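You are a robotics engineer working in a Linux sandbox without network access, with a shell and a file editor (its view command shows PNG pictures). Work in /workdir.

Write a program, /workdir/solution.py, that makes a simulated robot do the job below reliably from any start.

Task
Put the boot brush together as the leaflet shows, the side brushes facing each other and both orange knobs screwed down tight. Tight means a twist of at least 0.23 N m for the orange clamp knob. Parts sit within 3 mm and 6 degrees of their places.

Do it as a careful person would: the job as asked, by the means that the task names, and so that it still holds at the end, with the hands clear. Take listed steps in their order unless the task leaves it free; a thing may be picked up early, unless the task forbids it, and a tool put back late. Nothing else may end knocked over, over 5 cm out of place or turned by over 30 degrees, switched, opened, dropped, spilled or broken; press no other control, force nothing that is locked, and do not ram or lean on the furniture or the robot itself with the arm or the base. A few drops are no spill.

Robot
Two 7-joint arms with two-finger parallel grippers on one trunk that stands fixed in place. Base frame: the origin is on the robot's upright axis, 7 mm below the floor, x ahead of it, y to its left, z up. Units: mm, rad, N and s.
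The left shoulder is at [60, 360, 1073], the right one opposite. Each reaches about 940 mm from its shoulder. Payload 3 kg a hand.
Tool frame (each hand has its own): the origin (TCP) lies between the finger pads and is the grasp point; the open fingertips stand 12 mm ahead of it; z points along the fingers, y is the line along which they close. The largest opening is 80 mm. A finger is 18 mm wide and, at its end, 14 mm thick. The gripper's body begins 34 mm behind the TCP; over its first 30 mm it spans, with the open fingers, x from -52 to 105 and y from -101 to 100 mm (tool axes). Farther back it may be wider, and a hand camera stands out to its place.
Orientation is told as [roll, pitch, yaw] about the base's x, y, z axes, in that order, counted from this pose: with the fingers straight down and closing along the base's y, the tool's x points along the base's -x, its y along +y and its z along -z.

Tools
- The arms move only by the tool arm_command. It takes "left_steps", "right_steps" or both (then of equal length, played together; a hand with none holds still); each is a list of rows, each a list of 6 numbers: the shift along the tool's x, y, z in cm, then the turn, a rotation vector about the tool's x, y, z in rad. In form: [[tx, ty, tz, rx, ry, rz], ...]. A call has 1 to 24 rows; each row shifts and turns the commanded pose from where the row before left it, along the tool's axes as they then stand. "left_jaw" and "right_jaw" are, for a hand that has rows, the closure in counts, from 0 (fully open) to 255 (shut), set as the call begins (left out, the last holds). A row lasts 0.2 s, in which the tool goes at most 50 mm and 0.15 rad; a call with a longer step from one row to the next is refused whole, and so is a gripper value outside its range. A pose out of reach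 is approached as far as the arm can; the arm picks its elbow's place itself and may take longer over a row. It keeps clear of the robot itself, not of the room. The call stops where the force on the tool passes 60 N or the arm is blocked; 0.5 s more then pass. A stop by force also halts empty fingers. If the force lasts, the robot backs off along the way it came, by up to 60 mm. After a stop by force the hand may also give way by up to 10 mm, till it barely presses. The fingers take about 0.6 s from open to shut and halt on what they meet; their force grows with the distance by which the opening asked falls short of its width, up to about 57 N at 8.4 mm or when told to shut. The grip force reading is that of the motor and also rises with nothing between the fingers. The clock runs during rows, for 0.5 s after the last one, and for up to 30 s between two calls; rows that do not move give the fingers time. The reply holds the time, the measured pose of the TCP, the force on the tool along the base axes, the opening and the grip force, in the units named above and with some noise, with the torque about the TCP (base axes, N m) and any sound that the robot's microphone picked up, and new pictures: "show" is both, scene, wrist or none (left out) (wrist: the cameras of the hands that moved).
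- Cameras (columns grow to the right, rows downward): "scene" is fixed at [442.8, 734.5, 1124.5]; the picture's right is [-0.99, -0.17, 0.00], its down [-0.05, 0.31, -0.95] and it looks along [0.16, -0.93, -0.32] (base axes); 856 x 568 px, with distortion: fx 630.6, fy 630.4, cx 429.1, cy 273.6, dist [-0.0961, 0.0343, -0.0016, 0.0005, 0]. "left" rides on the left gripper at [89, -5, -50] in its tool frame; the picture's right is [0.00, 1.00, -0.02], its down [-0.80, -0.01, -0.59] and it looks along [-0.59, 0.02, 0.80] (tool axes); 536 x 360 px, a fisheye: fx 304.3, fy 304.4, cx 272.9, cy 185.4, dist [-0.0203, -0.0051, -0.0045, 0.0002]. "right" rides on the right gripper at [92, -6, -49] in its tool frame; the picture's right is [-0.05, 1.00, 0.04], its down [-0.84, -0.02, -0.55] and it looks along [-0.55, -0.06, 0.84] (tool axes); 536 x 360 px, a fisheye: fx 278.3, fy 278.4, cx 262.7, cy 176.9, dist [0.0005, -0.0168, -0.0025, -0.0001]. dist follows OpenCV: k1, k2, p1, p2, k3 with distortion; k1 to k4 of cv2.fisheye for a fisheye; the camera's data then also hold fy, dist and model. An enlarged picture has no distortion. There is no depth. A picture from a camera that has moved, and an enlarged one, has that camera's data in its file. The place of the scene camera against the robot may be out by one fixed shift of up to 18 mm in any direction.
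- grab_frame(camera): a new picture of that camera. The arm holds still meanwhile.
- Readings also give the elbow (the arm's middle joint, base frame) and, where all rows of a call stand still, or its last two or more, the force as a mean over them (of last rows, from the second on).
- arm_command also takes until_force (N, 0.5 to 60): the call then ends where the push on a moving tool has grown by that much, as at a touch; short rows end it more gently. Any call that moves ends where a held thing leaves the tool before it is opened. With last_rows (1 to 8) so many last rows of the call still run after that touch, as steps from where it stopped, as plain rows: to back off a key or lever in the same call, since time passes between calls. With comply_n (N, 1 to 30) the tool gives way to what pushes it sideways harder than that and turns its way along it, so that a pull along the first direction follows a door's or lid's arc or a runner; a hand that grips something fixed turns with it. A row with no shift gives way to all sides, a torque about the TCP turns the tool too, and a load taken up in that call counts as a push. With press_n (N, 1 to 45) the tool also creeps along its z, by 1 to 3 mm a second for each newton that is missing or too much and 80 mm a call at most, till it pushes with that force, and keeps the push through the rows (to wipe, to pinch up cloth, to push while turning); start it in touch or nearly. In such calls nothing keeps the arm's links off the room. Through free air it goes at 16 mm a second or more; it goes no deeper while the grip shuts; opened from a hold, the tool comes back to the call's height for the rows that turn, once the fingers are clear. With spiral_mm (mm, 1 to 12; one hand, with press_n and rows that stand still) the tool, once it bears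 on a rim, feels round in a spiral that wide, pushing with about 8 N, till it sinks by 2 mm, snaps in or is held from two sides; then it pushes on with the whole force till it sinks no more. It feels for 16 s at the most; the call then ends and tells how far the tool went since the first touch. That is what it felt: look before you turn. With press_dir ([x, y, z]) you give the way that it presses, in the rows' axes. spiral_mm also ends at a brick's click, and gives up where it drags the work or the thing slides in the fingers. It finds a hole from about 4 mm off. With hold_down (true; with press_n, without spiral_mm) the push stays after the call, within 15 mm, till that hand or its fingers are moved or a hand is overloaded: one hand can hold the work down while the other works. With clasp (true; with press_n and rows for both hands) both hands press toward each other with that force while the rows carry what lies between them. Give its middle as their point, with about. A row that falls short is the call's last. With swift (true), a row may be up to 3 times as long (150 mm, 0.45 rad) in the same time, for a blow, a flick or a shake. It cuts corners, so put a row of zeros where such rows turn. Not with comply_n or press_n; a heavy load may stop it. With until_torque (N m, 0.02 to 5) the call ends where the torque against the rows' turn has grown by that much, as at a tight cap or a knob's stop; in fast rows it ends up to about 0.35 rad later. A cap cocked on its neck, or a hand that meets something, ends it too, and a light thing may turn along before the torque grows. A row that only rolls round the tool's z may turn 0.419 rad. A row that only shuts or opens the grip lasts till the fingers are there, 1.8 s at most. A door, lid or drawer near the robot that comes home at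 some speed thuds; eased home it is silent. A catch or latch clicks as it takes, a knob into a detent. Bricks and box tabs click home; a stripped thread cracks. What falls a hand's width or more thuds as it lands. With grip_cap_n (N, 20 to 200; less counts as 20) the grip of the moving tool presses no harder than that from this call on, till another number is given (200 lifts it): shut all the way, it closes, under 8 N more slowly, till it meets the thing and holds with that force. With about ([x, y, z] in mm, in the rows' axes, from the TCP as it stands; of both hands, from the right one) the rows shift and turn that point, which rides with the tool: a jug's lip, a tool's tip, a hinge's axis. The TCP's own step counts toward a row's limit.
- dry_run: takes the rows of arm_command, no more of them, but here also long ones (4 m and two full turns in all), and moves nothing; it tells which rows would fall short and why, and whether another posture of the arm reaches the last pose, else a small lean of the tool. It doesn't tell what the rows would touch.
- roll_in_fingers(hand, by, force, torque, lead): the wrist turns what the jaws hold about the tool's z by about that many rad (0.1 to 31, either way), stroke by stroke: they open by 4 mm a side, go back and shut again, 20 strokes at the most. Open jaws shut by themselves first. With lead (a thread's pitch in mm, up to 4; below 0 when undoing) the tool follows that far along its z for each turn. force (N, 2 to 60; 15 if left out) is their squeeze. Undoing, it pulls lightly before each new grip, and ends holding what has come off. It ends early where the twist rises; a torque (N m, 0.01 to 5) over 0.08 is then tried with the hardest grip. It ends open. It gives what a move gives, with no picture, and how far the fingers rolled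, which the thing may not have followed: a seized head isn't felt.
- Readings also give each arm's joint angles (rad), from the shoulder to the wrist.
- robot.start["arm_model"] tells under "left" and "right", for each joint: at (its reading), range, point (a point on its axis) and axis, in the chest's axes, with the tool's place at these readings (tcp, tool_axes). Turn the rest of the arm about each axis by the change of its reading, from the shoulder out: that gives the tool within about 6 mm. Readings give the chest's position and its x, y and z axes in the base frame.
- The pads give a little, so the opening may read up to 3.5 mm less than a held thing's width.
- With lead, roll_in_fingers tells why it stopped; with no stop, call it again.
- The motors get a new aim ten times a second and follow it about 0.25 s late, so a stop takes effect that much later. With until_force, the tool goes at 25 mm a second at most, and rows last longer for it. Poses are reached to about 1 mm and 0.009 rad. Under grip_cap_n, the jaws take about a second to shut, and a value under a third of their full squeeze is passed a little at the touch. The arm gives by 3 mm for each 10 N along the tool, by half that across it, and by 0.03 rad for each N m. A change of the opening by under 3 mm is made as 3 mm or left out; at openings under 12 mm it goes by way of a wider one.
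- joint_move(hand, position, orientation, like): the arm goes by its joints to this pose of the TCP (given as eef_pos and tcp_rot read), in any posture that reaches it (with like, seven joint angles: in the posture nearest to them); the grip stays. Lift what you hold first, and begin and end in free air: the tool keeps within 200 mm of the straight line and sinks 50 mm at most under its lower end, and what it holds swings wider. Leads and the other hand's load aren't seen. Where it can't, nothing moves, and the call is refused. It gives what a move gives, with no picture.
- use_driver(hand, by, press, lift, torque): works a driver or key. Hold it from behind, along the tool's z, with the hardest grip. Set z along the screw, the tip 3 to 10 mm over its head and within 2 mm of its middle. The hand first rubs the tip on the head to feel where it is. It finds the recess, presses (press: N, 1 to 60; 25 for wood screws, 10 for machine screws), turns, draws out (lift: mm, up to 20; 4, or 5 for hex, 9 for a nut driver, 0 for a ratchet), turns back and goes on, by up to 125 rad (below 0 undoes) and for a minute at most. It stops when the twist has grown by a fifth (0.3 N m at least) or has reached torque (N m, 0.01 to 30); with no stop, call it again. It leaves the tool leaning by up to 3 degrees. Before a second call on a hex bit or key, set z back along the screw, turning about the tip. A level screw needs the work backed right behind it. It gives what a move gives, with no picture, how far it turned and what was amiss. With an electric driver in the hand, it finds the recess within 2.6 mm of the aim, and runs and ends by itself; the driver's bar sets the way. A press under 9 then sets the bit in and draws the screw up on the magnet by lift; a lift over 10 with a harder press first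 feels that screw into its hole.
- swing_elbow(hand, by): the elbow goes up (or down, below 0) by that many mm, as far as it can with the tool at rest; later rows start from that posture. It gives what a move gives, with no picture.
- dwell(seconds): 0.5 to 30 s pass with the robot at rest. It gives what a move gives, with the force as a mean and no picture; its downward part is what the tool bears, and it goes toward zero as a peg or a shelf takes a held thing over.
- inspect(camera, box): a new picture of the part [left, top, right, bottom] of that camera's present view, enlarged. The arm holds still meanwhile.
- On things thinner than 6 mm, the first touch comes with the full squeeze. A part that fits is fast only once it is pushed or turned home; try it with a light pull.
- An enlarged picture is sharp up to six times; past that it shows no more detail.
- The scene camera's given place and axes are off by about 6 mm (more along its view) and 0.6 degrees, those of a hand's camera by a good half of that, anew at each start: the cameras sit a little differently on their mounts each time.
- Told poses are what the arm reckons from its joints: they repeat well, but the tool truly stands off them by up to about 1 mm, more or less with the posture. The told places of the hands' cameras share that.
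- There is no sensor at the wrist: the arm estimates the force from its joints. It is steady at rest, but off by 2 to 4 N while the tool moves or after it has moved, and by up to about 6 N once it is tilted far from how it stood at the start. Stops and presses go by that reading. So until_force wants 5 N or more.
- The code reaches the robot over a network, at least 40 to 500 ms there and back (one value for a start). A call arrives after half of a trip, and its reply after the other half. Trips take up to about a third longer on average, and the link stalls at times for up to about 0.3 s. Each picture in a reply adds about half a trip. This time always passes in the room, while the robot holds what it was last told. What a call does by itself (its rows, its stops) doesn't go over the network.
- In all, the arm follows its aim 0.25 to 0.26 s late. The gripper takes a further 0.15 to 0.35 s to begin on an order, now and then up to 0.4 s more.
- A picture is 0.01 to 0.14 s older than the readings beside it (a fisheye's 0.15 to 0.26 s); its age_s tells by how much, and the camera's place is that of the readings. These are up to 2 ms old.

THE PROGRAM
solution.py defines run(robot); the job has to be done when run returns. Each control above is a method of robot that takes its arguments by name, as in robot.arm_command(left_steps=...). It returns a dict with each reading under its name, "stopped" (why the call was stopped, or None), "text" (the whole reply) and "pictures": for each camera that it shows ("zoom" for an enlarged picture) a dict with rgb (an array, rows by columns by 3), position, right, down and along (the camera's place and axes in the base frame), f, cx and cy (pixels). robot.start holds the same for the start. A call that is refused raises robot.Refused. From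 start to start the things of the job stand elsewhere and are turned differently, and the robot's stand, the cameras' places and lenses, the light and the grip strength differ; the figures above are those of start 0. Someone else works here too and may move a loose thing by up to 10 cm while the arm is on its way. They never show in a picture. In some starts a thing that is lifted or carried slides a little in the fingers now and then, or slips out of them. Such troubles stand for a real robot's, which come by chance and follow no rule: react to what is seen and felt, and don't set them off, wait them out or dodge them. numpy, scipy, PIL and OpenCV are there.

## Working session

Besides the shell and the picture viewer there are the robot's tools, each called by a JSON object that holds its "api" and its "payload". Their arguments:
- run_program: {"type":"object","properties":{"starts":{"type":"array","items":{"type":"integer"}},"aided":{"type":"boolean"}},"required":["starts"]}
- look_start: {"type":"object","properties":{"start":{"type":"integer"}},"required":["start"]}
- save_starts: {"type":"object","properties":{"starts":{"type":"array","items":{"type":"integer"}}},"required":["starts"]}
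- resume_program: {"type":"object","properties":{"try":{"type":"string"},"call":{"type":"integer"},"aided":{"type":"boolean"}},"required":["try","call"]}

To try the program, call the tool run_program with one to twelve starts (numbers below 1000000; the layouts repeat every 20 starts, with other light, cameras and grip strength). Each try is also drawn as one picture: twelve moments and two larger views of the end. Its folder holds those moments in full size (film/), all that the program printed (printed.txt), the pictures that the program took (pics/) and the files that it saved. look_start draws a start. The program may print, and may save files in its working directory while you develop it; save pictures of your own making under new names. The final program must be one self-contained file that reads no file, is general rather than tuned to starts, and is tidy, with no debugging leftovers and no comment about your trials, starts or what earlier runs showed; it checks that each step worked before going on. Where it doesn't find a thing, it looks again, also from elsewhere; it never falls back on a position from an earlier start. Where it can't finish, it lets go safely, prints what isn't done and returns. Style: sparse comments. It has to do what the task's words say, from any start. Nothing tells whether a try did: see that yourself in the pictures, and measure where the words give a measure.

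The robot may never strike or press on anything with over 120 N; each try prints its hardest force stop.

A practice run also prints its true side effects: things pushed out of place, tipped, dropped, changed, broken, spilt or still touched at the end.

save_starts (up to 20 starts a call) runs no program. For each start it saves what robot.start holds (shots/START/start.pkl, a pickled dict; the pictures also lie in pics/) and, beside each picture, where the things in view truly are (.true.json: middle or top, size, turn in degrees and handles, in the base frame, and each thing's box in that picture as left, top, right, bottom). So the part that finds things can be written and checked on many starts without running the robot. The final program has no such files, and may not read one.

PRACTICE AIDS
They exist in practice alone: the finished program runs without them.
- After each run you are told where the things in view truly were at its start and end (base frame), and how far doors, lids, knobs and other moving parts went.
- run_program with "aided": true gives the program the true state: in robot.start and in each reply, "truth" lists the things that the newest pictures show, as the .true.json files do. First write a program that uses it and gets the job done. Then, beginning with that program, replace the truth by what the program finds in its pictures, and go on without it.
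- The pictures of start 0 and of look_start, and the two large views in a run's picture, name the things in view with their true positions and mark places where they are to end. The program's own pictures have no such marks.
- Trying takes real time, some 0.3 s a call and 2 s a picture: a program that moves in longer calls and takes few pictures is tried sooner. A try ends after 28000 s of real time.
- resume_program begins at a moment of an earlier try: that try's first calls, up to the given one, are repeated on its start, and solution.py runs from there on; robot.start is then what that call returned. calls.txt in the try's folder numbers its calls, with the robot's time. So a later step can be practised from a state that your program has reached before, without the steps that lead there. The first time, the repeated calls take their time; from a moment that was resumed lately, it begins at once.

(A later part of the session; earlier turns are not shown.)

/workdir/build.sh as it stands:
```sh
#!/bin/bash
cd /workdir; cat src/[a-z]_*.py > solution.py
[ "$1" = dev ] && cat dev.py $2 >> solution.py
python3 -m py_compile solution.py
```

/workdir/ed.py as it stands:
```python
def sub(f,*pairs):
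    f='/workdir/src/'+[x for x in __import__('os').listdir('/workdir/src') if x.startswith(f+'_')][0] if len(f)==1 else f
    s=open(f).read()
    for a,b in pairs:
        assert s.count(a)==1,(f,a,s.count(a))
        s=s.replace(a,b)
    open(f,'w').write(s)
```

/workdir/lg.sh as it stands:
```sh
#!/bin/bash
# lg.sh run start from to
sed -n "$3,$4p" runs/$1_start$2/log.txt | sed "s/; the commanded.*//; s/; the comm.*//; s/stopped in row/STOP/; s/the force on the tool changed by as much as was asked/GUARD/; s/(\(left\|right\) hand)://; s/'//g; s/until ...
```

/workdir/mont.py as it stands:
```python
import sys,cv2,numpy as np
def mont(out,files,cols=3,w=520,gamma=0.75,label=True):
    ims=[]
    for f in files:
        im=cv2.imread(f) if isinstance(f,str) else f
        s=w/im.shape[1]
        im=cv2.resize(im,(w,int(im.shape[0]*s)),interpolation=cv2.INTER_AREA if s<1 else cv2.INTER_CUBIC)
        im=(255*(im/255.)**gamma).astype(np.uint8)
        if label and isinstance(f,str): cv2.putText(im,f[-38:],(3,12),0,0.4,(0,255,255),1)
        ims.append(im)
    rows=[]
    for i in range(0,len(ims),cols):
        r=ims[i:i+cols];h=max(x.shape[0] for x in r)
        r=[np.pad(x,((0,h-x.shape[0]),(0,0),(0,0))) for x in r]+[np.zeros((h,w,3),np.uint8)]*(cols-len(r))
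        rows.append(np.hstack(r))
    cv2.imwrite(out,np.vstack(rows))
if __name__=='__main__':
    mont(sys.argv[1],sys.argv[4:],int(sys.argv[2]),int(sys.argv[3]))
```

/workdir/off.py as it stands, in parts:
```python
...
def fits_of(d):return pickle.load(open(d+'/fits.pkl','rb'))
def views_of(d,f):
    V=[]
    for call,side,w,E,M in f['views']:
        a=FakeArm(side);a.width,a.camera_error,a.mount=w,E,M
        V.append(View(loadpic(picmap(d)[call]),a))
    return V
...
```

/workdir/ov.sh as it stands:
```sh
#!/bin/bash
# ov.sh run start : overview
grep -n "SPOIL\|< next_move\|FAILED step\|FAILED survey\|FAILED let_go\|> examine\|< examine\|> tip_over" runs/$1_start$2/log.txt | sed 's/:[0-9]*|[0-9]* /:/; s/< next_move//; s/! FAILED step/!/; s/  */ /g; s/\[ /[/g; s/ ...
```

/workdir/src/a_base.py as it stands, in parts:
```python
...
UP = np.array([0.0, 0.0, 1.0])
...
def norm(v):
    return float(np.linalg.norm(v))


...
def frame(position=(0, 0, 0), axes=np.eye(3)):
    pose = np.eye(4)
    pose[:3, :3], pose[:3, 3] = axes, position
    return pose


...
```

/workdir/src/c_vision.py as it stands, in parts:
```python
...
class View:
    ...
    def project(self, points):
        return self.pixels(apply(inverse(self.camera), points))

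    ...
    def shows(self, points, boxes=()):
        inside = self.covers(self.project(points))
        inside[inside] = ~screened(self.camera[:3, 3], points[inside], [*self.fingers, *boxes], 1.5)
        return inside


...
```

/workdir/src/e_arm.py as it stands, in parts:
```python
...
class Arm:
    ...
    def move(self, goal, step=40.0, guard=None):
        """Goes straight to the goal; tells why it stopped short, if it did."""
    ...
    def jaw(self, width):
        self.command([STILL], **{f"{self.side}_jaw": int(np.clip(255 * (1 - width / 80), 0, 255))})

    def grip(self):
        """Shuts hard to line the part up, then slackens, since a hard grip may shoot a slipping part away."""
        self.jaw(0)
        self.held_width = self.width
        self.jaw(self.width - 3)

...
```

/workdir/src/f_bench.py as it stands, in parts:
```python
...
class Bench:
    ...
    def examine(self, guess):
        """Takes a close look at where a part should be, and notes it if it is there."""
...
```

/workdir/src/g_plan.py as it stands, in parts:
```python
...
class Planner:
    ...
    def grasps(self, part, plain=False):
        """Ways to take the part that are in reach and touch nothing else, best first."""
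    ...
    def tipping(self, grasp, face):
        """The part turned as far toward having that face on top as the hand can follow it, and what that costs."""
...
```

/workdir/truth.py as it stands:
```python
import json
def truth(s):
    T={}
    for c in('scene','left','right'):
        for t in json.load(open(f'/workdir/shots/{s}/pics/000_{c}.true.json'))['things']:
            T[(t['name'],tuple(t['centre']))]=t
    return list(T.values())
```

```bash
cd /workdir && cat sf.py off.py && grep -n "fit#21[0-9]" runs/033_start118/log.txt | cut -c1-200; python3 sf.py 033 118:213
```

```text
from off import *
import sys
# sf.py run start:idx ...
showfits([('runs/%s_start%s'%(sys.argv[1],a.split(':')[0]),int(a.split(':')[1])) for a in sys.argv[2:]])
import glob,json,re,os,time
for f in sorted(glob.glob('/workdir/src/[a-z]_*.py')): exec(compile(open(f).read(),f,'exec'))
from mont import mont
from truth import truth
np.set_printoptions(suppress=True,linewidth=200,legacy="1.25")
class FakeArm:
    def __init__(s,side): s.side=side;s.width=80;s.camera_error=np.eye(4);s.mount=None
def loadpic(f):
    c=json.load(open(f[:-4]+'.json'));c['rgb']=cv2.imread(f)[:,:,::-1].copy();return c
def load_run(d):
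    import pickle
    n=int(re.search(r'start(\d+)',d).group(1))
    st=pickle.load(open(f'/workdir/shots/{n}/start.pkl','rb'))
    arms={k:FakeArm(k) for k in('left','right')};V=[]
    for f in sorted(glob.glob(d+'/pics/*t.png')):
        a=arms[f[:-4].split('_')[-1]];v=View(loadpic(f),a);v.name=f
        if a.mount is None:a.mount=inverse(tool_pose(st[a.side+'_eef_pos'],*st[a.side+'_tcp_rot'][::-1]))@v.told
        V.append(v)
    return n,arms,V
KN={'boot brush base':'base','flat tread brush':'tread brush','black riser':'riser','dark side brush':'side brush','orange clamp knob':'knob'}
def true_parts(n):
    T=truth(n%20);s=[t for t in T if t['name']=='boot brush base'][0]['size'][0]/240;o=[]
    for t in T:
        if t['name'] in KN:
            k=KN[t['name']];p=flat(*t['centre'][:2],t['foot_top_z'][0],np.radians(t['yaw']))
            if k=='side brush':p=p@flat(-13*s,0,0)
            o.append(Part(k,p,s))
    return o
def draw(view,parts,others=(),z=2):
    im=cv2.resize(view.rgb.astype(np.uint8)[:,:,::-1],None,fx=z,fy=z,interpolation=cv2.INTER_CUBIC)
    for p in parts:
        o=Outline(p,view,.5,others)
        if not len(o.points):continue
        o.lock();ag=o.agreement(p.pose,p.scale,view.camera)
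        for u,a in zip(o.pixels,ag):cv2.circle(im,tuple(np.rint((u+.5)*z-.5).astype(int)),z-0,(0,255,255) if a else (0,0,255),-1)
    return im
import pickle,functools
@functools.lru_cache(None)
def fits_of(d):return pickle.load(open(d+'/fits.pkl','rb'))
def views_of(d,f):
    V=[]
    for call,side,w,E,M in f['views']:
        a=FakeArm(side);a.width,a.camera_error,a.mount=w,E,M
        V.append(View(loadpic(picmap(d)[call]),a))
    return V
def showfits(items,out='tmp/a.png',cols=3,w=620,k=-1):
    ims=[]
    for d,i in items:
        f=fits_of(d)[i];im=draw(views_of(d,f)[k],[part_of(f)],f['others'])
        cv2.putText(im,'%s #%d %.2f'%(d[-8:],i,f['support']),(5,25),0,.9,(255,255,0),2);ims.append(im)
    mont(out,ims,cols,w)
@functools.lru_cache(None)
def picmap(d):
    C=[int(l.split()[0]) for l in open(d+'/calls.txt') if 'grab_frame' in l]
    P=sorted((f for f in glob.glob(d+'/pics/*.png') if '/000_' not in f),key=lambda f:int(os.path.basename(f).split('_')[0]))
    return dict(zip(C[len(C)-len(P):],P))

def part_of(f):return Part(f['kind'],f['pose'],f['scale'],[Solid(m,h-l,l[2],(l+h)[:2]/2,fuzz=3) for m,l,h in f.get('riders',())])
760:461|942   fit#210 survey knob sup 0.92 n 360 d [ -0.5   0.1   0.    0.    0.  -11.3] [511.8 200.4 730.5] y24.6 t0.0 ERR [-0.2  0.4 -0.3] -8.4 tilt 0
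761:461|942   fit#211 track_base base sup 0.87 n 450 d [-0.4 -0.1  0.   0.   0.   0.1] [671.8  -2.7 730.5] y9.8 t0.0 ERR [-0.2 -0.7  1.4] -0.2 tilt 0
762:461|942   fit#212 track_base base sup 0.87 n 450 d [-0.4 -0.1  0.   0.   0.   0. ] [671.8  -2.7 730.5] y9.8 t0.0 ERR [-0.2 -0.7  1.4] -0.2 tilt 0
764:461|942   fit#213 hunt knob sup 0.30 n 154 d [ -1.1  11.8 -12.3 -11.4   4.1   2.4] [876.2 500.  785.4] y92.6 t147.6 ERR [367.5 302.9  39.6] 14.6 tilt 0
765:461|942   fit#214 hunt knob sup 0.18 n 179 d [-0.3 -2.7 -1.1  3.9 11.5 11.4] [821.7 157.2 868.4] y-30.9 t99.0 ERR [313.3 -35.6 128.1] -18.9 tilt 0
766:461|942   fit#215 hunt knob sup 0.15 n 62 d [ 8.4 -3.2 -1.4 -0.3  5.1  7.9] [ 363.5 -271.3  845.1] y152.3 t151.4 ERR [-209.1 -163.3   98.9] 17.3 tilt 180
767:461|942   fit#216 hunt knob sup 0.19 n 79 d [12.  -2.8  0.2  3.6  9.5 -3.7] [ 355.5 -253.9  780.5] y50.1 t147.1 ERR [-216.9 -145.3   34.7] 5.1 tilt 180
768:461|942   fit#217 hunt knob sup 0.09 n 85 d [ -7.2  -4.8  -2.5 -15.1 -15.6  14.1] [856.1 240.5 872.5] y37.5 t105.7 ERR [349.5  34.9 131.3] 4.5 tilt 0
777:465|957   fit#218 approach knob sup 1.00 n 62 d [1.2 0.3 0.  0.  0.  7.9] [512.9 200.7 730.5] y32.6 t0.0 ERR [ 0.9  0.7 -0.3] -0.4 tilt 0
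791:474|973   fit#219 check_hold knob sup 1.00 n 40 d [ 1.8  0.7 -1.4 -0.   0.   0. ] [579.9 -18.3 845.3] y54.8 t0.2 ERR [-1.1 -0.3  1.4] -0.2 tilt 0
```

```bash
cd /workdir && cat > t23.py <<'EOF'
from off import *
d='runs/033_start118';FF=fits_of(d);f=FF[213];V=views_of(d,f)
t=[t for t in f['truth'] if t.get('tilt')==180][0];c=np.array(t['centre'],float);print(t)
ims=[]
for v in V:
    u=v.project(c[None])[0];print(u,v.shows(c[None]))
    x,y=np.rint(u).astype(int)
    P=cv2.copyMakeBorder(v.rgb.astype(np.uint8)[:,:,::-1],400,400,400,400,0)
    if -300<x<800 and -300<y<650: ims.append(cv2.resize(P[y+370:y+430,x+370:x+430],(300,300),interpolation=cv2.INTER_CUBIC))
mont('tmp/a.png',ims,4,250)
EOF
python3 t23.py
```

```text
{'name': 'orange clamp knob', 'centre': [570.0, -105.0, 739.0], 'size': [33.0, 33.0, 16.0], 'yaw': 90.0, 'tilt': 180, 'foot_top_z': [731.0, 747.0]}
[416.88680897  25.25048275] [ True]
[256.63086136  25.00987928] [ True]
[324.74082157 144.9605684 ] [ True]
[427.88748599 193.76740058] [ True]
[12.76976039 94.96125431] [ True]
[116.9126063   76.68905999] [ True]
[ 85.24090659 184.07199893] [ True]
[ 26.09701788 230.76810827] [ True]
```

View /workdir/tmp/a.png

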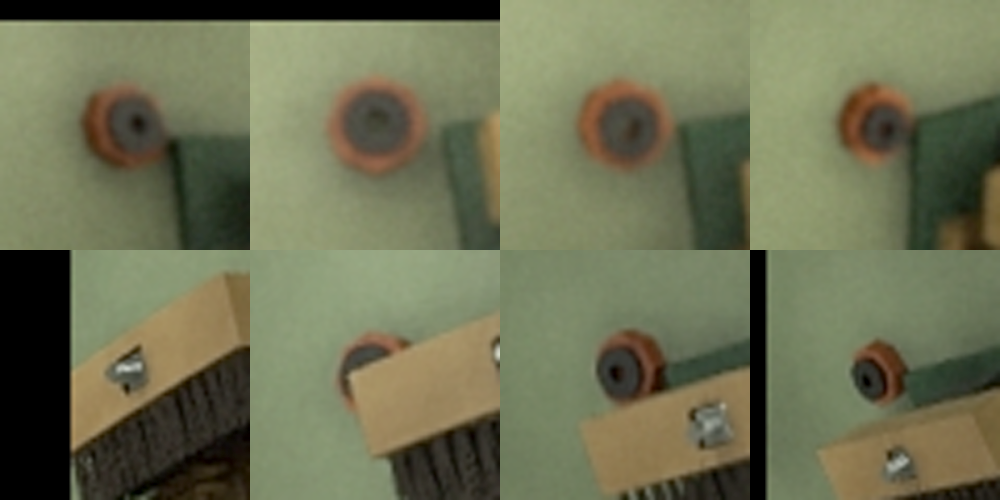

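```bash
cd /workdir && python3 - <<'EOF'
from ed import sub
sub('f',('''        fits.sort(key=lambda item: -item[0] - item[1].support)
        return any(merit + fit.support > 0.8 and self.examine(fit.part) for merit, fit in fits[:2])
''','''        likely = []
        for merit, fit in sorted(fits, key=lambda item: -3 * item[0] - item[1].support):
            if merit > 0 and merit + fit.support > 0.6 and all(norm(fit.part.centre - p.centre) > 20 for p in likely):
                likely.append(fit.part)
        return any(map(self.examine, likely[:3]))
'''))
EOF
./ov.sh 033 118; echo; ./ov.sh 033 109
```

```text
90: right cost 3.5 at [445 -63 751] -> seat
96: right cost -0.6 at [445 -64 751] -> seat
103:SPOIL tread brush [448 -72 749.70383359] [0.9 0 ] 830.5272578744572
107:! dev drop tread brush
137:> examine tread brush[558.7 686.9 753.6] y-94.9 t172.0
146:< examine False
147:> examine tread brush[560.4 444 755.6] y-93.6 t159.4
157:< examine False
162: left cost 5.1 at [508 89 751] -> seat
169: left cost -0.9 at [509 89 751] -> seat
205:! no tread brush in sight
232:> examine tread brush[558 443.2 752.2] y86.4 t172.5
241:< examine False
242:> examine tread brush[560 443.8 756.3] y86.5 t160.7
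250:< examine False
255:! no tread brush in sight
281:> examine tread brush[420.4 -118.1 754 ] y81.0 t98.2
288:< examine True
293: right cost 12.0 at [401 -115 763] lean [-0.05 -0.26 0 ] -> TURN [437.3 -98.1 746.2] y81.2 t44.7
299: right cost 8.5 at [400 -115 763] lean [-0.05 -0.28 0 ] -> TURN [437.3 -98.2 746.2] y80.9 t44.7
306:> tip_over 
319:> examine tread brush[431.9 -97.3 730.5] y80.9 t0.0
325:< examine True
329: right cost 11.4 at [414 -93 762] lean [-0.05 -0.28 0 ] -> TURN [437.3 -98.2 746.2] y-99.3 t44.7
335: right cost 8.8 at [414 -94 763] lean [-0.05 -0.28 0 ] -> TURN [437.3 -98.2 746.2] y-99.4 t44.7
342:> tip_over 
355:> examine tread brush[431.9 -97.3 730.5] y-99.3 t0.0
362:< examine True
366: right cost 3.1 at [431 -97 751] -> seat
372: right cost -0.9 at [431 -97 751] -> seat
408: right cost 1.2 at [611 -250 766] -> seat
414: right cost -2.5 at [611 -250 766] -> seat
421:SPOIL riser [616 -240 751.14207677] [0 0.9] 820.5272578744572
425:! dev drop riser
458:> examine riser[577.5 -203.3 731.4] y-141.2 t0.7
467:< examine True
472: left cost 2.2 at [609 121 766] -> seat
480: left cost -1.2 at [609 122 766] -> seat
516: right cost 6.6 at [577 -204 766] -> RELAY [472 -168 730.5] y-96.6 t0.0
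523: right cost 2.8 at [577 -204 766] -> RELAY [472 -168 730.5] y-96.3 t0.0
544: left cost 5.1 at [472 -168 766] -> seat
551: left cost 1.7 at [473 -167 766] -> seat
587: left cost 10.3 at [745 147 750] -> seat
593: left cost 7.3 at [745 147 750] -> seat
600:SPOIL side brush [736 168 745.86851845] [0 -0.9] 955.5272578744572
604:! dev drop side brush
628:> examine side brush[729.7 186.1 732.2] y44.5 t0.9
635:< examine True
640: left cost 2.4 at [738 195 750] -> seat
646: left cost -1.9 at [739 195 750] -> seat
683: right cost 11.5 at [662 -154 750] -> seat
690: right cost 8.0 at [662 -154 750] -> seat
727: right cost 1.5 at [542 -174 746] -> seat
733: right cost -1.7 at [542 -174 746] -> seat
740:SPOIL knob [544 -168 738.67730255] [-0.9 0 ] 820.5272578744572
744:! dev drop knob
773: left cost 1.4 at [512 200 746] -> seat
779: left cost -1.8 at [513 201 746] -> seat
914:! no knob in sight

90: right cost 1.2 at [741 -210 761] -> seat
96: right cost -2.0 at [740 -209 761] -> seat
103:SPOIL tread brush [701.40514141 68.48616079 789.88638274] [0 -0.9] 870.7515840302424
108:! dev drop tread brush
138:> examine tread brush[715.9 78.6 756.2] y103.9 t3.2
145:< examine True
150: right cost 19.3 at [727 35 779] -> seat
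158: right cost 14.4 at [727 34 779] -> seat
194: left cost 1.4 at [719 229 761] -> seat
201: left cost -2.2 at [718 228 761] -> seat
237: right cost 1.3 at [537 -241 776] -> seat
244: right cost -2.4 at [537 -241 776] -> seat
251:SPOIL riser [687.57690253 -10.51025134 789.88638274] [-0.9 0 ] 850.7515840302424
256:! dev drop riser
290:> examine riser[794.7 -148 740.1] y16.0 t0.9
299:< examine True
304: left cost 1.9 at [479 163 776] -> seat
312: left cost -1.6 at [481 163 776] -> seat
348: right cost 2.0 at [794 -148 776] -> seat
355: right cost -1.4 at [794 -147 776] -> seat
396: right cost 3.3 at [495 -73 760] -> seat
402: right cost -0.7 at [494 -72 760] -> seat
409:SPOIL side brush [520 -120 756.16642284] [0 0.9] 830.7515840302424
412:! dev drop side brush
439:> examine side brush[489.8 -68.4 739.6] y-12.9 t0.6
446:< examine True
451: right cost 3.4 at [502 -71 760] lean [0 0 -0] -> seat
457: right cost -0.7 at [502 -71 760] lean [0 0 -0] -> seat
494: left cost 10.4 at [574 343 760] lean [0.22 -0.45 0 ] -> RELAY [621.6 252.8 740.8] y116.7 t0.0
501: left cost 6.5 at [575 342 760] lean [0.22 -0.45 0 ] -> RELAY [621.5 252.8 740.8] y116.3 t0.0
522: left cost 3.8 at [616 264 760] -> seat
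529: left cost -0.8 at [615 263 760] -> seat
541:! the side brush slipped out of the fingers
571:> examine side brush[623.3 252.5 739.8] y110.5 t0.8
578:< examine True
583: left cost 0.6 at [634 270 760] -> seat
589: left cost -0.9 at [633 270 760] -> seat
602:! the side brush slipped out of the fingers
631:> examine side brush[630.4 208.8 739.5] y130.7 t1.7
638:< examine True
643: left cost 0.5 at [622 219 760] -> seat
649: left cost -2.2 at [622 219 760] -> seat
712: right cost 2.0 at [409 -144 756] -> seat
719: right cost -1.3 at [410 -143 756] -> seat
726:SPOIL knob [424 -144 748.94071715] [-0.9 0 ] 830.7515840302424
730:! dev drop knob
755:> examine knob[433.9 -97.8 740 ] y11.2 t2.6
762:< examine True
767: right cost 1.6 at [436 -96 756] -> seat
773: right cost -0.9 at [435 -96 756] -> seat
903: left cost 3.8 at [402 -41 756] -> seat
910: left cost 0.7 at [404 -41 756] -> seat
```

```bash
cd /workdir && ./lg.sh 033 118 282 327 200; echo; ./lg.sh 033 118 342 362 200
```

```text
167|344 cmd r 10 [370.6 -89.8 895.2] [0.0 0.001 -0.696] F [-0.8 2.0 -0.8] Tz -0.02 w 79.6 
169|349 cmd r 19 [395.8 -154.3 895.6] [0.004 -0.002 1.404] F [-0.3 1.5 -2.3] Tz 0.06 w 79.6 
171|354 cmd r 19 [439.6 -100.8 895.4] [0.005 -0.002 -2.777] F [-1.6 0.6 -1.1] Tz -0.05 w 79.6 
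172|354 fit#116 examine tread brush sup 0.85 n 157 d [0.2 0.3 0 -0.7 1.7 -0.2] [420.6 -117.9 753.5] y80.8 t96.7 ERR [-0.2 0.1 0.3] -0.2 tilt 98
172|354 fit#117 examine tread brush sup 0.84 n 157 d [-2.4 -2.2 -0.9 1. -0.2 0 ] [420.7 -117.9 753.6] y-99.2 t96.9 ERR [-0.1 0.1 0.3] -0.2 tilt 98
172|354 fit#118 settle tread brush sup 0.61 n 157 d [-1.1 -0.1 0 0 0 0.9] [419.7 -117.7 751.6] y81.8 t90.0 ERR [-1.3 0 0.6] 0.8 tilt 98
172|354 < examine True
172|354 < hunt True
172|354 > step tread brush
172|354 > approach tread brush
172|354 > next_move 
172|354 < next_move right cost 12.0 open 65 at [401. -115. 763.] lean [-0.05 -0.26 0 ] -> TURN [437.3 -98.1 746.2] y81.2 t44.7
173|360 cmd r 1 {right_jaw: 48} [439.1 -100.9 895.4] [0.005 -0.002 -2.779] F [-1.8 0.4 -1.3] Tz -0.03 w 64.7 
174|364 cmd r 19 [388.0 -112.4 890.7] [-0.269 0.01 1.41] F [0.5 -1.6 -1.3] Tz -0.09 w 64.7 
175|368 cmd r 4 {force: 12} [387.4 -112.9 810.4] [-0.267 0.011 1.412] F [-2.0 0.1 0.2] Tz 0.03 w 64.7 
176|368 fit#119 approach tread brush sup 1.00 n 45 d [0.1 -0.6 0 0 -1.3 -0.1] [420.6 -118.5 754. ] y80.7 t98.0 ERR [-0.1 -0.4 0.3] -0.3 tilt 98
176|368 > next_move 
176|368 < next_move right cost 8.5 open 65 at [400. -115. 763.] lean [-0.05 -0.28 0 ] -> TURN [437.3 -98.2 746.2] y80.9 t44.7
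176|368 > take 
177|371 cmd r 1 {right_jaw: 48} [387.4 -112.9 810.5] [-0.267 0.011 1.412] F [-1.9 0.0 0.0] Tz 0.04 w 64.7 
178|372 cmd r 2 {force: 12} [386.2 -112.6 810.4] [-0.286 0.004 1.412] F [-1.3 -1.4 -1.2] Tz 0.13 w 64.7 
179|375 cmd r 3 {force: 10} [399.9 -115.4 762.9] [-0.286 0.005 1.412] F [-0.2 0.0 -1.2] Tz 0.06 w 64.7 
180|377 cmd r 1 {right_jaw: 255} [400.5 -115.0 765.2] [-0.283 0.002 1.409] F [-0.7 -2.0 7.8] Tz 0.0 w 38.6 
181|379 cmd r 1 {right_jaw: 141} [400.6 -115.1 765.7] [-0.284 0.002 1.408] F [1.1 -1.5 -1.2] Tz 0.04 w 38.2 
181|379 > tip_over 
181|379 > lower right tread brush[437.3 -98.2 746.2] y80.9 t44.7
182|380 cmd r 4 [399.9 -115.1 810.7] [-0.292 0.002 1.41] F [-0.2 0.3 -2.7] Tz -0.1 w 38.2 
183|383 cmd r 9 [432.1 -97.8 810.8] [0.641 -0.002 1.411] F [-0.1 2.8 -0.6] Tz 0.17 w 38.2 
184|384 cmd r 2 {force: 12} [432.0 -97.7 808.6] [0.639 -0.002 1.41] F [0.9 0.3 0.8] Tz 0.13 w 38.2 
185|386 cmd r 2 {force: 8} [431.7 -98.0 782.6] [0.641 0.007 1.41] F [-0.6 0.0 0.9] Tz -0.11 w 38.2 
186|389 cmd r 12 {force: 6} [432.4 -97.1 768.8] [0.642 0.007 1.41] F [-0.3 0.4 5.2] Tz 0.08 w 37.8 
187|390 cmd r 1 {right_jaw: 83} [432.4 -97.1 768.8] [0.641 0.007 1.41] F [1.0 1.1 -0.1] Tz 0.06 w 53.8 
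188|393 cmd r 9 {force: 10} [453.4 -101.4 770.4] [0.641 0.007 1.41] F [0.4 1.5 -0.9] Tz 0.12 w 53.8 
188|393 > release right
189|394 cmd r 1 {right_jaw: 32} [453.3 -101.3 770.5] [0.641 0.007 1.41] F [0.4 1.4 -1.0] Tz 0.13 w 69.8 
190|396 cmd r 6 [475.7 -104.5 800.7] [0.641 0.007 1.41] F [-0.6 0.8 0.5] Tz -0.1 w 69.8 
191|398 cmd r 5 [475.8 -104.4 890.1] [0.641 0.007 1.41] F [-1.0 0.8 -1.4] Tz 0.05 w 69.8 
191|398 > examine tread brush[431.9 -97.3 730.5] y80.9 t0.0
192|402 cmd r 20 [469.2 -82.8 895.3] [-0.004 0.004 -2.775] F [-0.2 -2.5 -0.1] Tz 0.14 w 69.8 
194|407 cmd r 19 [425.8 -136.7 895.3] [-0.004 0.0 1.405] F [-0.1 0.1 -0.6] Tz 0.15 w 69.8 
196|412 cmd r 19 [401.8 -72.0 894.8] [0.004 0.004 -0.701] F [-2.0 0.2 0.5] Tz -0.1 w 69.8 
197|412 fit#120 examine tread brush sup 0.53 n 126 d [-10.2 3.8 3.4 2.3 20.5 -1. ] [415. -92.6 735.1] y80.1 t20.6 ERR [5.7 -0.5 2.1] -0.9 tilt 98
197|412 fit#121 examine tread brush sup 0.99 n 181 d [0.1 -2.4 -1.6 -0.5 -7.3 -0.5] [434.2 -96.2 753.5] y-99.5 t98.0 ERR [-0.6 -0.1 -0.1] -0.5 tilt 98
197|412 < examine True
197|412 > step tread brush
197|412 > approach tread brush

206|437 > tip_over 
206|437 > lower right tread brush[437.3 -98.2 746.2] y-99.4 t44.7
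207|438 cmd r 4 [413.6 -93.7 810.5] [-0.286 0.002 1.398] F [-0.5 0.8 -3.1] Tz -0.11 w 38.2 
208|441 cmd r 9 [431.3 -97.9 810.3] [0.641 0.005 1.405] F [0.0 0.9 -0.1] Tz -0.03 w 38.2 
209|442 cmd r 2 {force: 12} [432.3 -98.1 808.2] [0.638 0.005 1.403] F [-0.1 -0.7 0.0] Tz -0.15 w 38.2 
210|444 cmd r 2 {force: 8} [431.5 -97.5 782.8] [0.638 0.005 1.403] F [-0.7 1.3 0.4] Tz 0.05 w 38.2 
211|447 cmd r 12 {force: 6} [432.1 -97.8 769.0] [0.64 0.005 1.405] F [-0.6 -1.0 2.4] Tz -0.12 w 38.2 STOP 12 GUARD
212|448 cmd r 1 {right_jaw: 82} [432.1 -97.7 769.1] [0.642 0.005 1.405] F [-0.5 -0.6 1.6] Tz -0.14 w 54.2 
213|450 cmd r 9 {force: 10} [453.2 -101.5 772.1] [0.642 0.005 1.405] F [-1.5 0.4 -0.1] Tz 0.02 w 54.2 
213|450 > release right
214|451 cmd r 1 {right_jaw: 31} [453.2 -101.6 772.1] [0.642 0.005 1.405] F [-1.5 0.4 -0.2] Tz 0.04 w 70.6 
215|453 cmd r 6 [475.7 -105.0 802.6] [0.642 0.005 1.405] F [-1.0 1.5 1.6] Tz 0.01 w 70.6 
216|455 cmd r 5 [475.3 -105.2 890.6] [0.64 0.005 1.405] F [-0.1 1.0 -0.3] Tz 0.04 w 70.6 
216|455 > examine tread brush[431.9 -97.3 730.5] y-99.3 t0.0
217|460 cmd r 20 [469.1 -82.5 895.4] [0.005 0.004 -2.782] F [0.3 -1.0 -0.2] Tz 0.01 w 70.6 
219|464 cmd r 19 [425.6 -136.5 895.7] [-0.002 -0.002 1.396] F [-1.2 0.6 -0.8] Tz 0.07 w 70.6 
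221|469 cmd r 19 [401.4 -71.5 895.3] [0.0 0.003 -0.701] F [-0.2 -0.7 -1.3] Tz 0.09 w 70.6 
222|469 fit#123 examine tread brush sup 1.00 n 135 d [-1. 0.8 0.1 -0.2 -0.4 -0.1] [431. -96.6 730.7] y-99.4 t0.4 ERR [-0.1 0.4 -0.2] -0.4
222|469 fit#124 examine tread brush sup 0.96 n 135 d [-3.4 -2.8 -0.5 -1.4 -8.6 -2.1] [432.4 -96.8 730.4] y-99.4 t8.1 ERR [-1.3 0.7 -0.6] -0.4
222|469 fit#125 settle tread brush sup 0.98 n 111 d [0.1 0 0 0 0 0.1] [431. -96.6 730.5] y-99.4 t0.0 ERR [0. 0.4 -0.3] -0.4
222|469 < examine True
```

```bash
cd /workdir && python3 - <<'EOF'
from ed import sub
sub('h',('''        arm.jaw(arm.width + 16)
        arm.move(frame(onward * 22 + UP * 4) @ arm.aim, 3, guard=10)
''','''        for _ in range(3):
            arm.jaw(arm.width + 6)
            arm.move(frame(onward * 8 + UP) @ arm.aim, 3, guard=10)
'''))
sub('g',('''        ways = [(self.tipping(grasp, face), grasp, face) for grasp in grasps[:150]
                for face in faces[worth > worth.max() - 0.1]]
''','''        flush = [grasp for grasp in grasps if abs(grasp.grip[1, :3] @ part.top) < 0.05]
        ways = [(self.tipping(grasp, face), grasp, face) for grasp in flush[:150]
                for face in faces[worth > worth.max() - 0.1]]
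'''))
EOF
./build.sh dev; python3 t20.py 0 5 2>&1 | tail -30
```

```text
0 tread (1, 0, 0) tL17/0.70T(lean 0.87 short 0.00 drop 0) tR2/0.00 3s
5 tread (1, 0, 0) tL15/0.70T(lean 0.87 short 0.00 drop 0) tR4/0.00 3s
0 tread (0, 1, 0) tR2/0.00T(lean 0.67 short 0.90 drop 3) tR3/0.00 2s
5 tread (0, 1, 0) tR3/0.00T(lean 0.67 short 0.90 drop 3) tL9/0.00 4s
0 tread (0, 0, -1) tR3/0.00T(lean 0.67 short 0.90 drop 6) tR3/0.00T(lean 0.67 short 0.90 drop 3) tR3/0.00 3s
5 tread (0, 0, -1) tR4/0.00T(lean 0.67 short 0.90 drop 6) tR4/0.00T(lean 0.67 short 0.90 drop 3) tR4/0.00 7s
0 riser (1, 0, 0) rR11/0.50T(lean 0.89 short 0.18 drop 0) rR2/0.00 1s
5 riser (1, 0, 0) rR10/0.25T(lean 0.84 short 0.48 drop 0) rL2/0.00 2s
0 riser (0, 1, 0) rR14/0.70T(lean 0.87 short 0.00 drop 0) rR2/0.00 1s
5 riser (0, 1, 0) rL16/0.70T(lean 0.87 short 0.00 drop 0) rL2/0.00 2s
0 side  (1, 0, 0) sL3/0.00T(lean 0.73 short 0.84 drop 3) sL2/0.00 2s
5 side  (1, 0, 0) sR6/0.00T(lean 0.73 short 0.84 drop 4) sR1/0.00 1s
0 side  (-1, 0, 0) sL3/0.00T(lean 0.73 short 0.84 drop 4) sR4/0.00 2s
5 side  (-1, 0, 0) sR6/0.00T(lean 0.73 short 0.84 drop 5) sR1/0.00 1s
0 side  (0, 1, 0) sL16/0.70T(lean 0.87 short 0.00 drop 2) sR4/0.00 2s
5 side  (0, 1, 0) sR10/0.50T(lean 0.89 short 0.18 drop 0) sL15/0.00 6s
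0 knob (0.92388, 0.382683, 0) kL12/0.50T(lean 0.89 short 0.18 drop 6) kL1/0.00 0s
5 knob (0.92388, 0.382683, 0) kR16/0.50T(lean 0.89 short 0.18 drop 6) kR1/0.00 1s
0 knob (0, 0, -1) kL9/0.50T(lean 0.89 short 0.18 drop 0) kL9/0.50T(lean 0.89 short 0.18 drop 6) kL1/0.00 2s
5 knob (0, 0, -1) kR10/0.50T(lean 0.89 short 0.18 drop 0) kR10/0.50T(lean 0.89 short 0.18 drop 6) kR1/0.00 1s
```

{"api": "run_program", "payload": {"starts": [15,19], "aided": true}}

```text
start 15: the program ran to its end; ended at 825 s after 414 calls; force stops 0; side effects: none; picture: runs/034_start15/film.png
truly, at the start (base frame, mm): boot brush base middle [768.0, -138.0, 791.0], turned 100.0 degrees; flat tread brush middle [570.0, 12.0, 762.0], turned -87.0 degrees; black riser middle [861.0, 49.0, 764.0], turned 0.0 degrees; dark side brush middle [721.0, 60.0, 758.0], turned -147.0 degrees; flat tread brush middle [565.0, -190.0, 762.0], turned 2.0 degrees; black riser middle [487.0, -309.0, 764.0], turned -96.0 degrees; dark side brush middle [761.0, -355.0, 758.0], turned 150.0 degrees; orange clamp knob middle [623.0, 131.0, 751.0], turned 147.0 degrees; orange clamp knob middle [502.0, -386.0, 751.0], turned -163.0 degrees; silver stud middle [588.0, 205.0, 765.0], turned -129.0 degrees; red heel stud middle [616.0, 239.0, 767.0], turned -129.0 degrees; silver stud middle [645.0, 274.0, 765.0], turned -129.0 degrees; long stud block middle [630.0, 257.0, 751.0], turned -129.0 degrees
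truly, at the end (base frame, mm): boot brush base middle [775.0, -137.0, 791.0], turned 93.0 degrees; flat tread brush middle [808.0, -135.0, 774.0], turned -87.0 degrees; black riser middle [781.0, -231.0, 775.0], turned 93.0 degrees; dark side brush middle [780.0, -218.0, 812.0], turned 94.0 degrees; flat tread brush middle [742.0, -138.0, 774.0], turned 93.0 degrees; black riser middle [770.0, -43.0, 775.0], turned -87.0 degrees; dark side brush middle [771.0, -56.0, 812.0], turned -87.0 degrees; orange clamp knob middle [781.0, -231.0, 837.0], turned 76.0 degrees; orange clamp knob middle [770.0, -43.0, 837.0], turned 168.0 degrees; silver stud middle [645.0, 274.0, 765.0], turned -129.0 degrees; silver stud middle [673.0, 309.0, 765.0], turned -129.0 degrees; red heel stud middle [616.0, 239.0, 767.0], turned -129.0 degrees; long stud block middle [630.0, 257.0, 751.0], turned -129.0 degrees; silver stud middle [588.0, 205.0, 765.0], turned -129.0 degrees
0

start 19: the program ran to its end; ended at 844 s after 416 calls; force stops 0; side effects: none; picture: runs/034_start19/film.png
truly, at the start (base frame, mm): boot brush base middle [588.0, 92.0, 782.0], turned -95.0 degrees; flat tread brush middle [412.0, 167.0, 753.0], turned -43.0 degrees; black riser middle [414.0, 288.0, 754.0], turned 17.0 degrees; dark side brush middle [602.0, -120.0, 749.0], turned -7.0 degrees; flat tread brush middle [634.0, 317.0, 753.0], turned 173.0 degrees; black riser middle [385.0, -107.0, 754.0], turned -27.0 degrees; dark side brush middle [421.0, 27.0, 749.0], turned -30.0 degrees; orange clamp knob middle [506.0, 300.0, 741.0], turned 36.0 degrees; orange clamp knob middle [459.0, -139.0, 741.0], turned -15.0 degrees; silver stud middle [459.0, 406.0, 755.0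], turned -93.0 degrees; red heel stud middle [461.0, 451.0, 758.0], turned -93.0 degrees; silver stud middle [463.0, 495.0, 755.0], turned -93.0 degrees; long stud block middle [462.0, 473.0, 742.0], turned -93.0 degrees; silver stud middle [466.0, 540.0, 755.0], turned -93.0 degrees; boot brush leaflet middle [843.0, 37.0, 876.0], turned -89.0 degrees
truly, at the end (base frame, mm): boot brush base middle [588.0, 92.0, 782.0], turned -95.0 degrees; flat tread brush middle [621.0, 89.0, 765.0], turned -95.0 degrees; black riser middle [596.0, 186.0, 766.0], turned 85.0 degrees; dark side brush middle [581.0, 11.0, 803.0], turned 85.0 degrees; flat tread brush middle [555.0, 94.0, 765.0], turned 85.0 degrees; black riser middle [580.0, -1.0, 766.0], turned 84.0 degrees; dark side brush middle [595.0, 173.0, 803.0], turned -95.0 degrees; orange clamp knob middle [580.0, -1.0, 827.0], turned -129.0 degrees; orange clamp knob middle [596.0, 186.0, 827.0], turned 99.0 degrees; red heel stud middle [461.0, 451.0, 758.0], turned -93.0 degrees; silver stud middle [459.0, 406.0, 755.0], turned -93.0 degrees; long stud block middle [462.0, 473.0, 742.0], turned -93.0 degrees
1 the riser is not where it was
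```

```bash
cd /workdir && cat kn.py; python3 kn.py 034; ls runs/034_start15; grep -n "> tighten" runs/034_start15/log.txt
```

```text
import sys,glob,re,numpy as np
for d in sorted(glob.glob('runs/%s_start*'%sys.argv[1])):
    on=False;prev=None
    for l in open(d+'/log.txt'):
        m=re.search(r'cmd (.) (\d+) (\{.*\})? ?\[(.*?)\] \[(.*?)\] F \[(.*?)\] Tz (\S+)',l)
        if '> run' in l:on=True;tot=0;o=[];z0=z;tt=False
        if m:
            y=float(m[5].split(',')[2]);z=float(m[4].split(',')[2])
            if on and m[3] and 'press_n' in m[3] and 'spiral' not in m[3]:
                dy=(prev-y+.2)%(2*np.pi)-.2;tot+=dy
                if 'torque grew' in l:o.append('S%.1f'%tot)
                if tt:o.append('%d/%.2f'%(round(dy*1000),float(m[7])))
            prev=y
        if 'regrip left' in l:left=l.split()[-1]
        if '> tighten' in l:tt=True;o.append('left'+left+'[')
        if '< tighten' in l:tt=False;o.append(']'+l.split()[-1][0])
        if on and '> release' in l:on=False;print(d.split('start')[1],'z0',z0,'tot %.1f'%tot,*o)
15 z0 852.0 tot 45.9 S45.6 left-0.1[ 5/-0.16 86/0.09 92/0.37 92/0.74 13/0.36 ]T
15 z0 851.8 tot 45.9 S45.5 left-0.6[ -4/0.10 93/0.47 97/0.42 93/0.56 102/0.65 24/-0.06 ]T
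19 z0 842.0 tot 37.5 S29.7 left1.2[ 0/-0.13 100/0.04 101/0.08 101/-0.12 107/-0.16 0/-0.23 ]F S37.2 left-0.3[ 0/-0.11 86/0.27 97/0.45 91/0.53 13/0.47 ]T
19 z0 842.4 tot 37.5 S37.2 left-0.1[ 1/0.07 87/0.34 96/0.52 95/0.61 14/0.36 ]T
calls.txt
film
film.png
fits.pkl
log.txt
pics
printed.txt
solution.py
497:292|594 > tighten
639:401|805 > tighten
```

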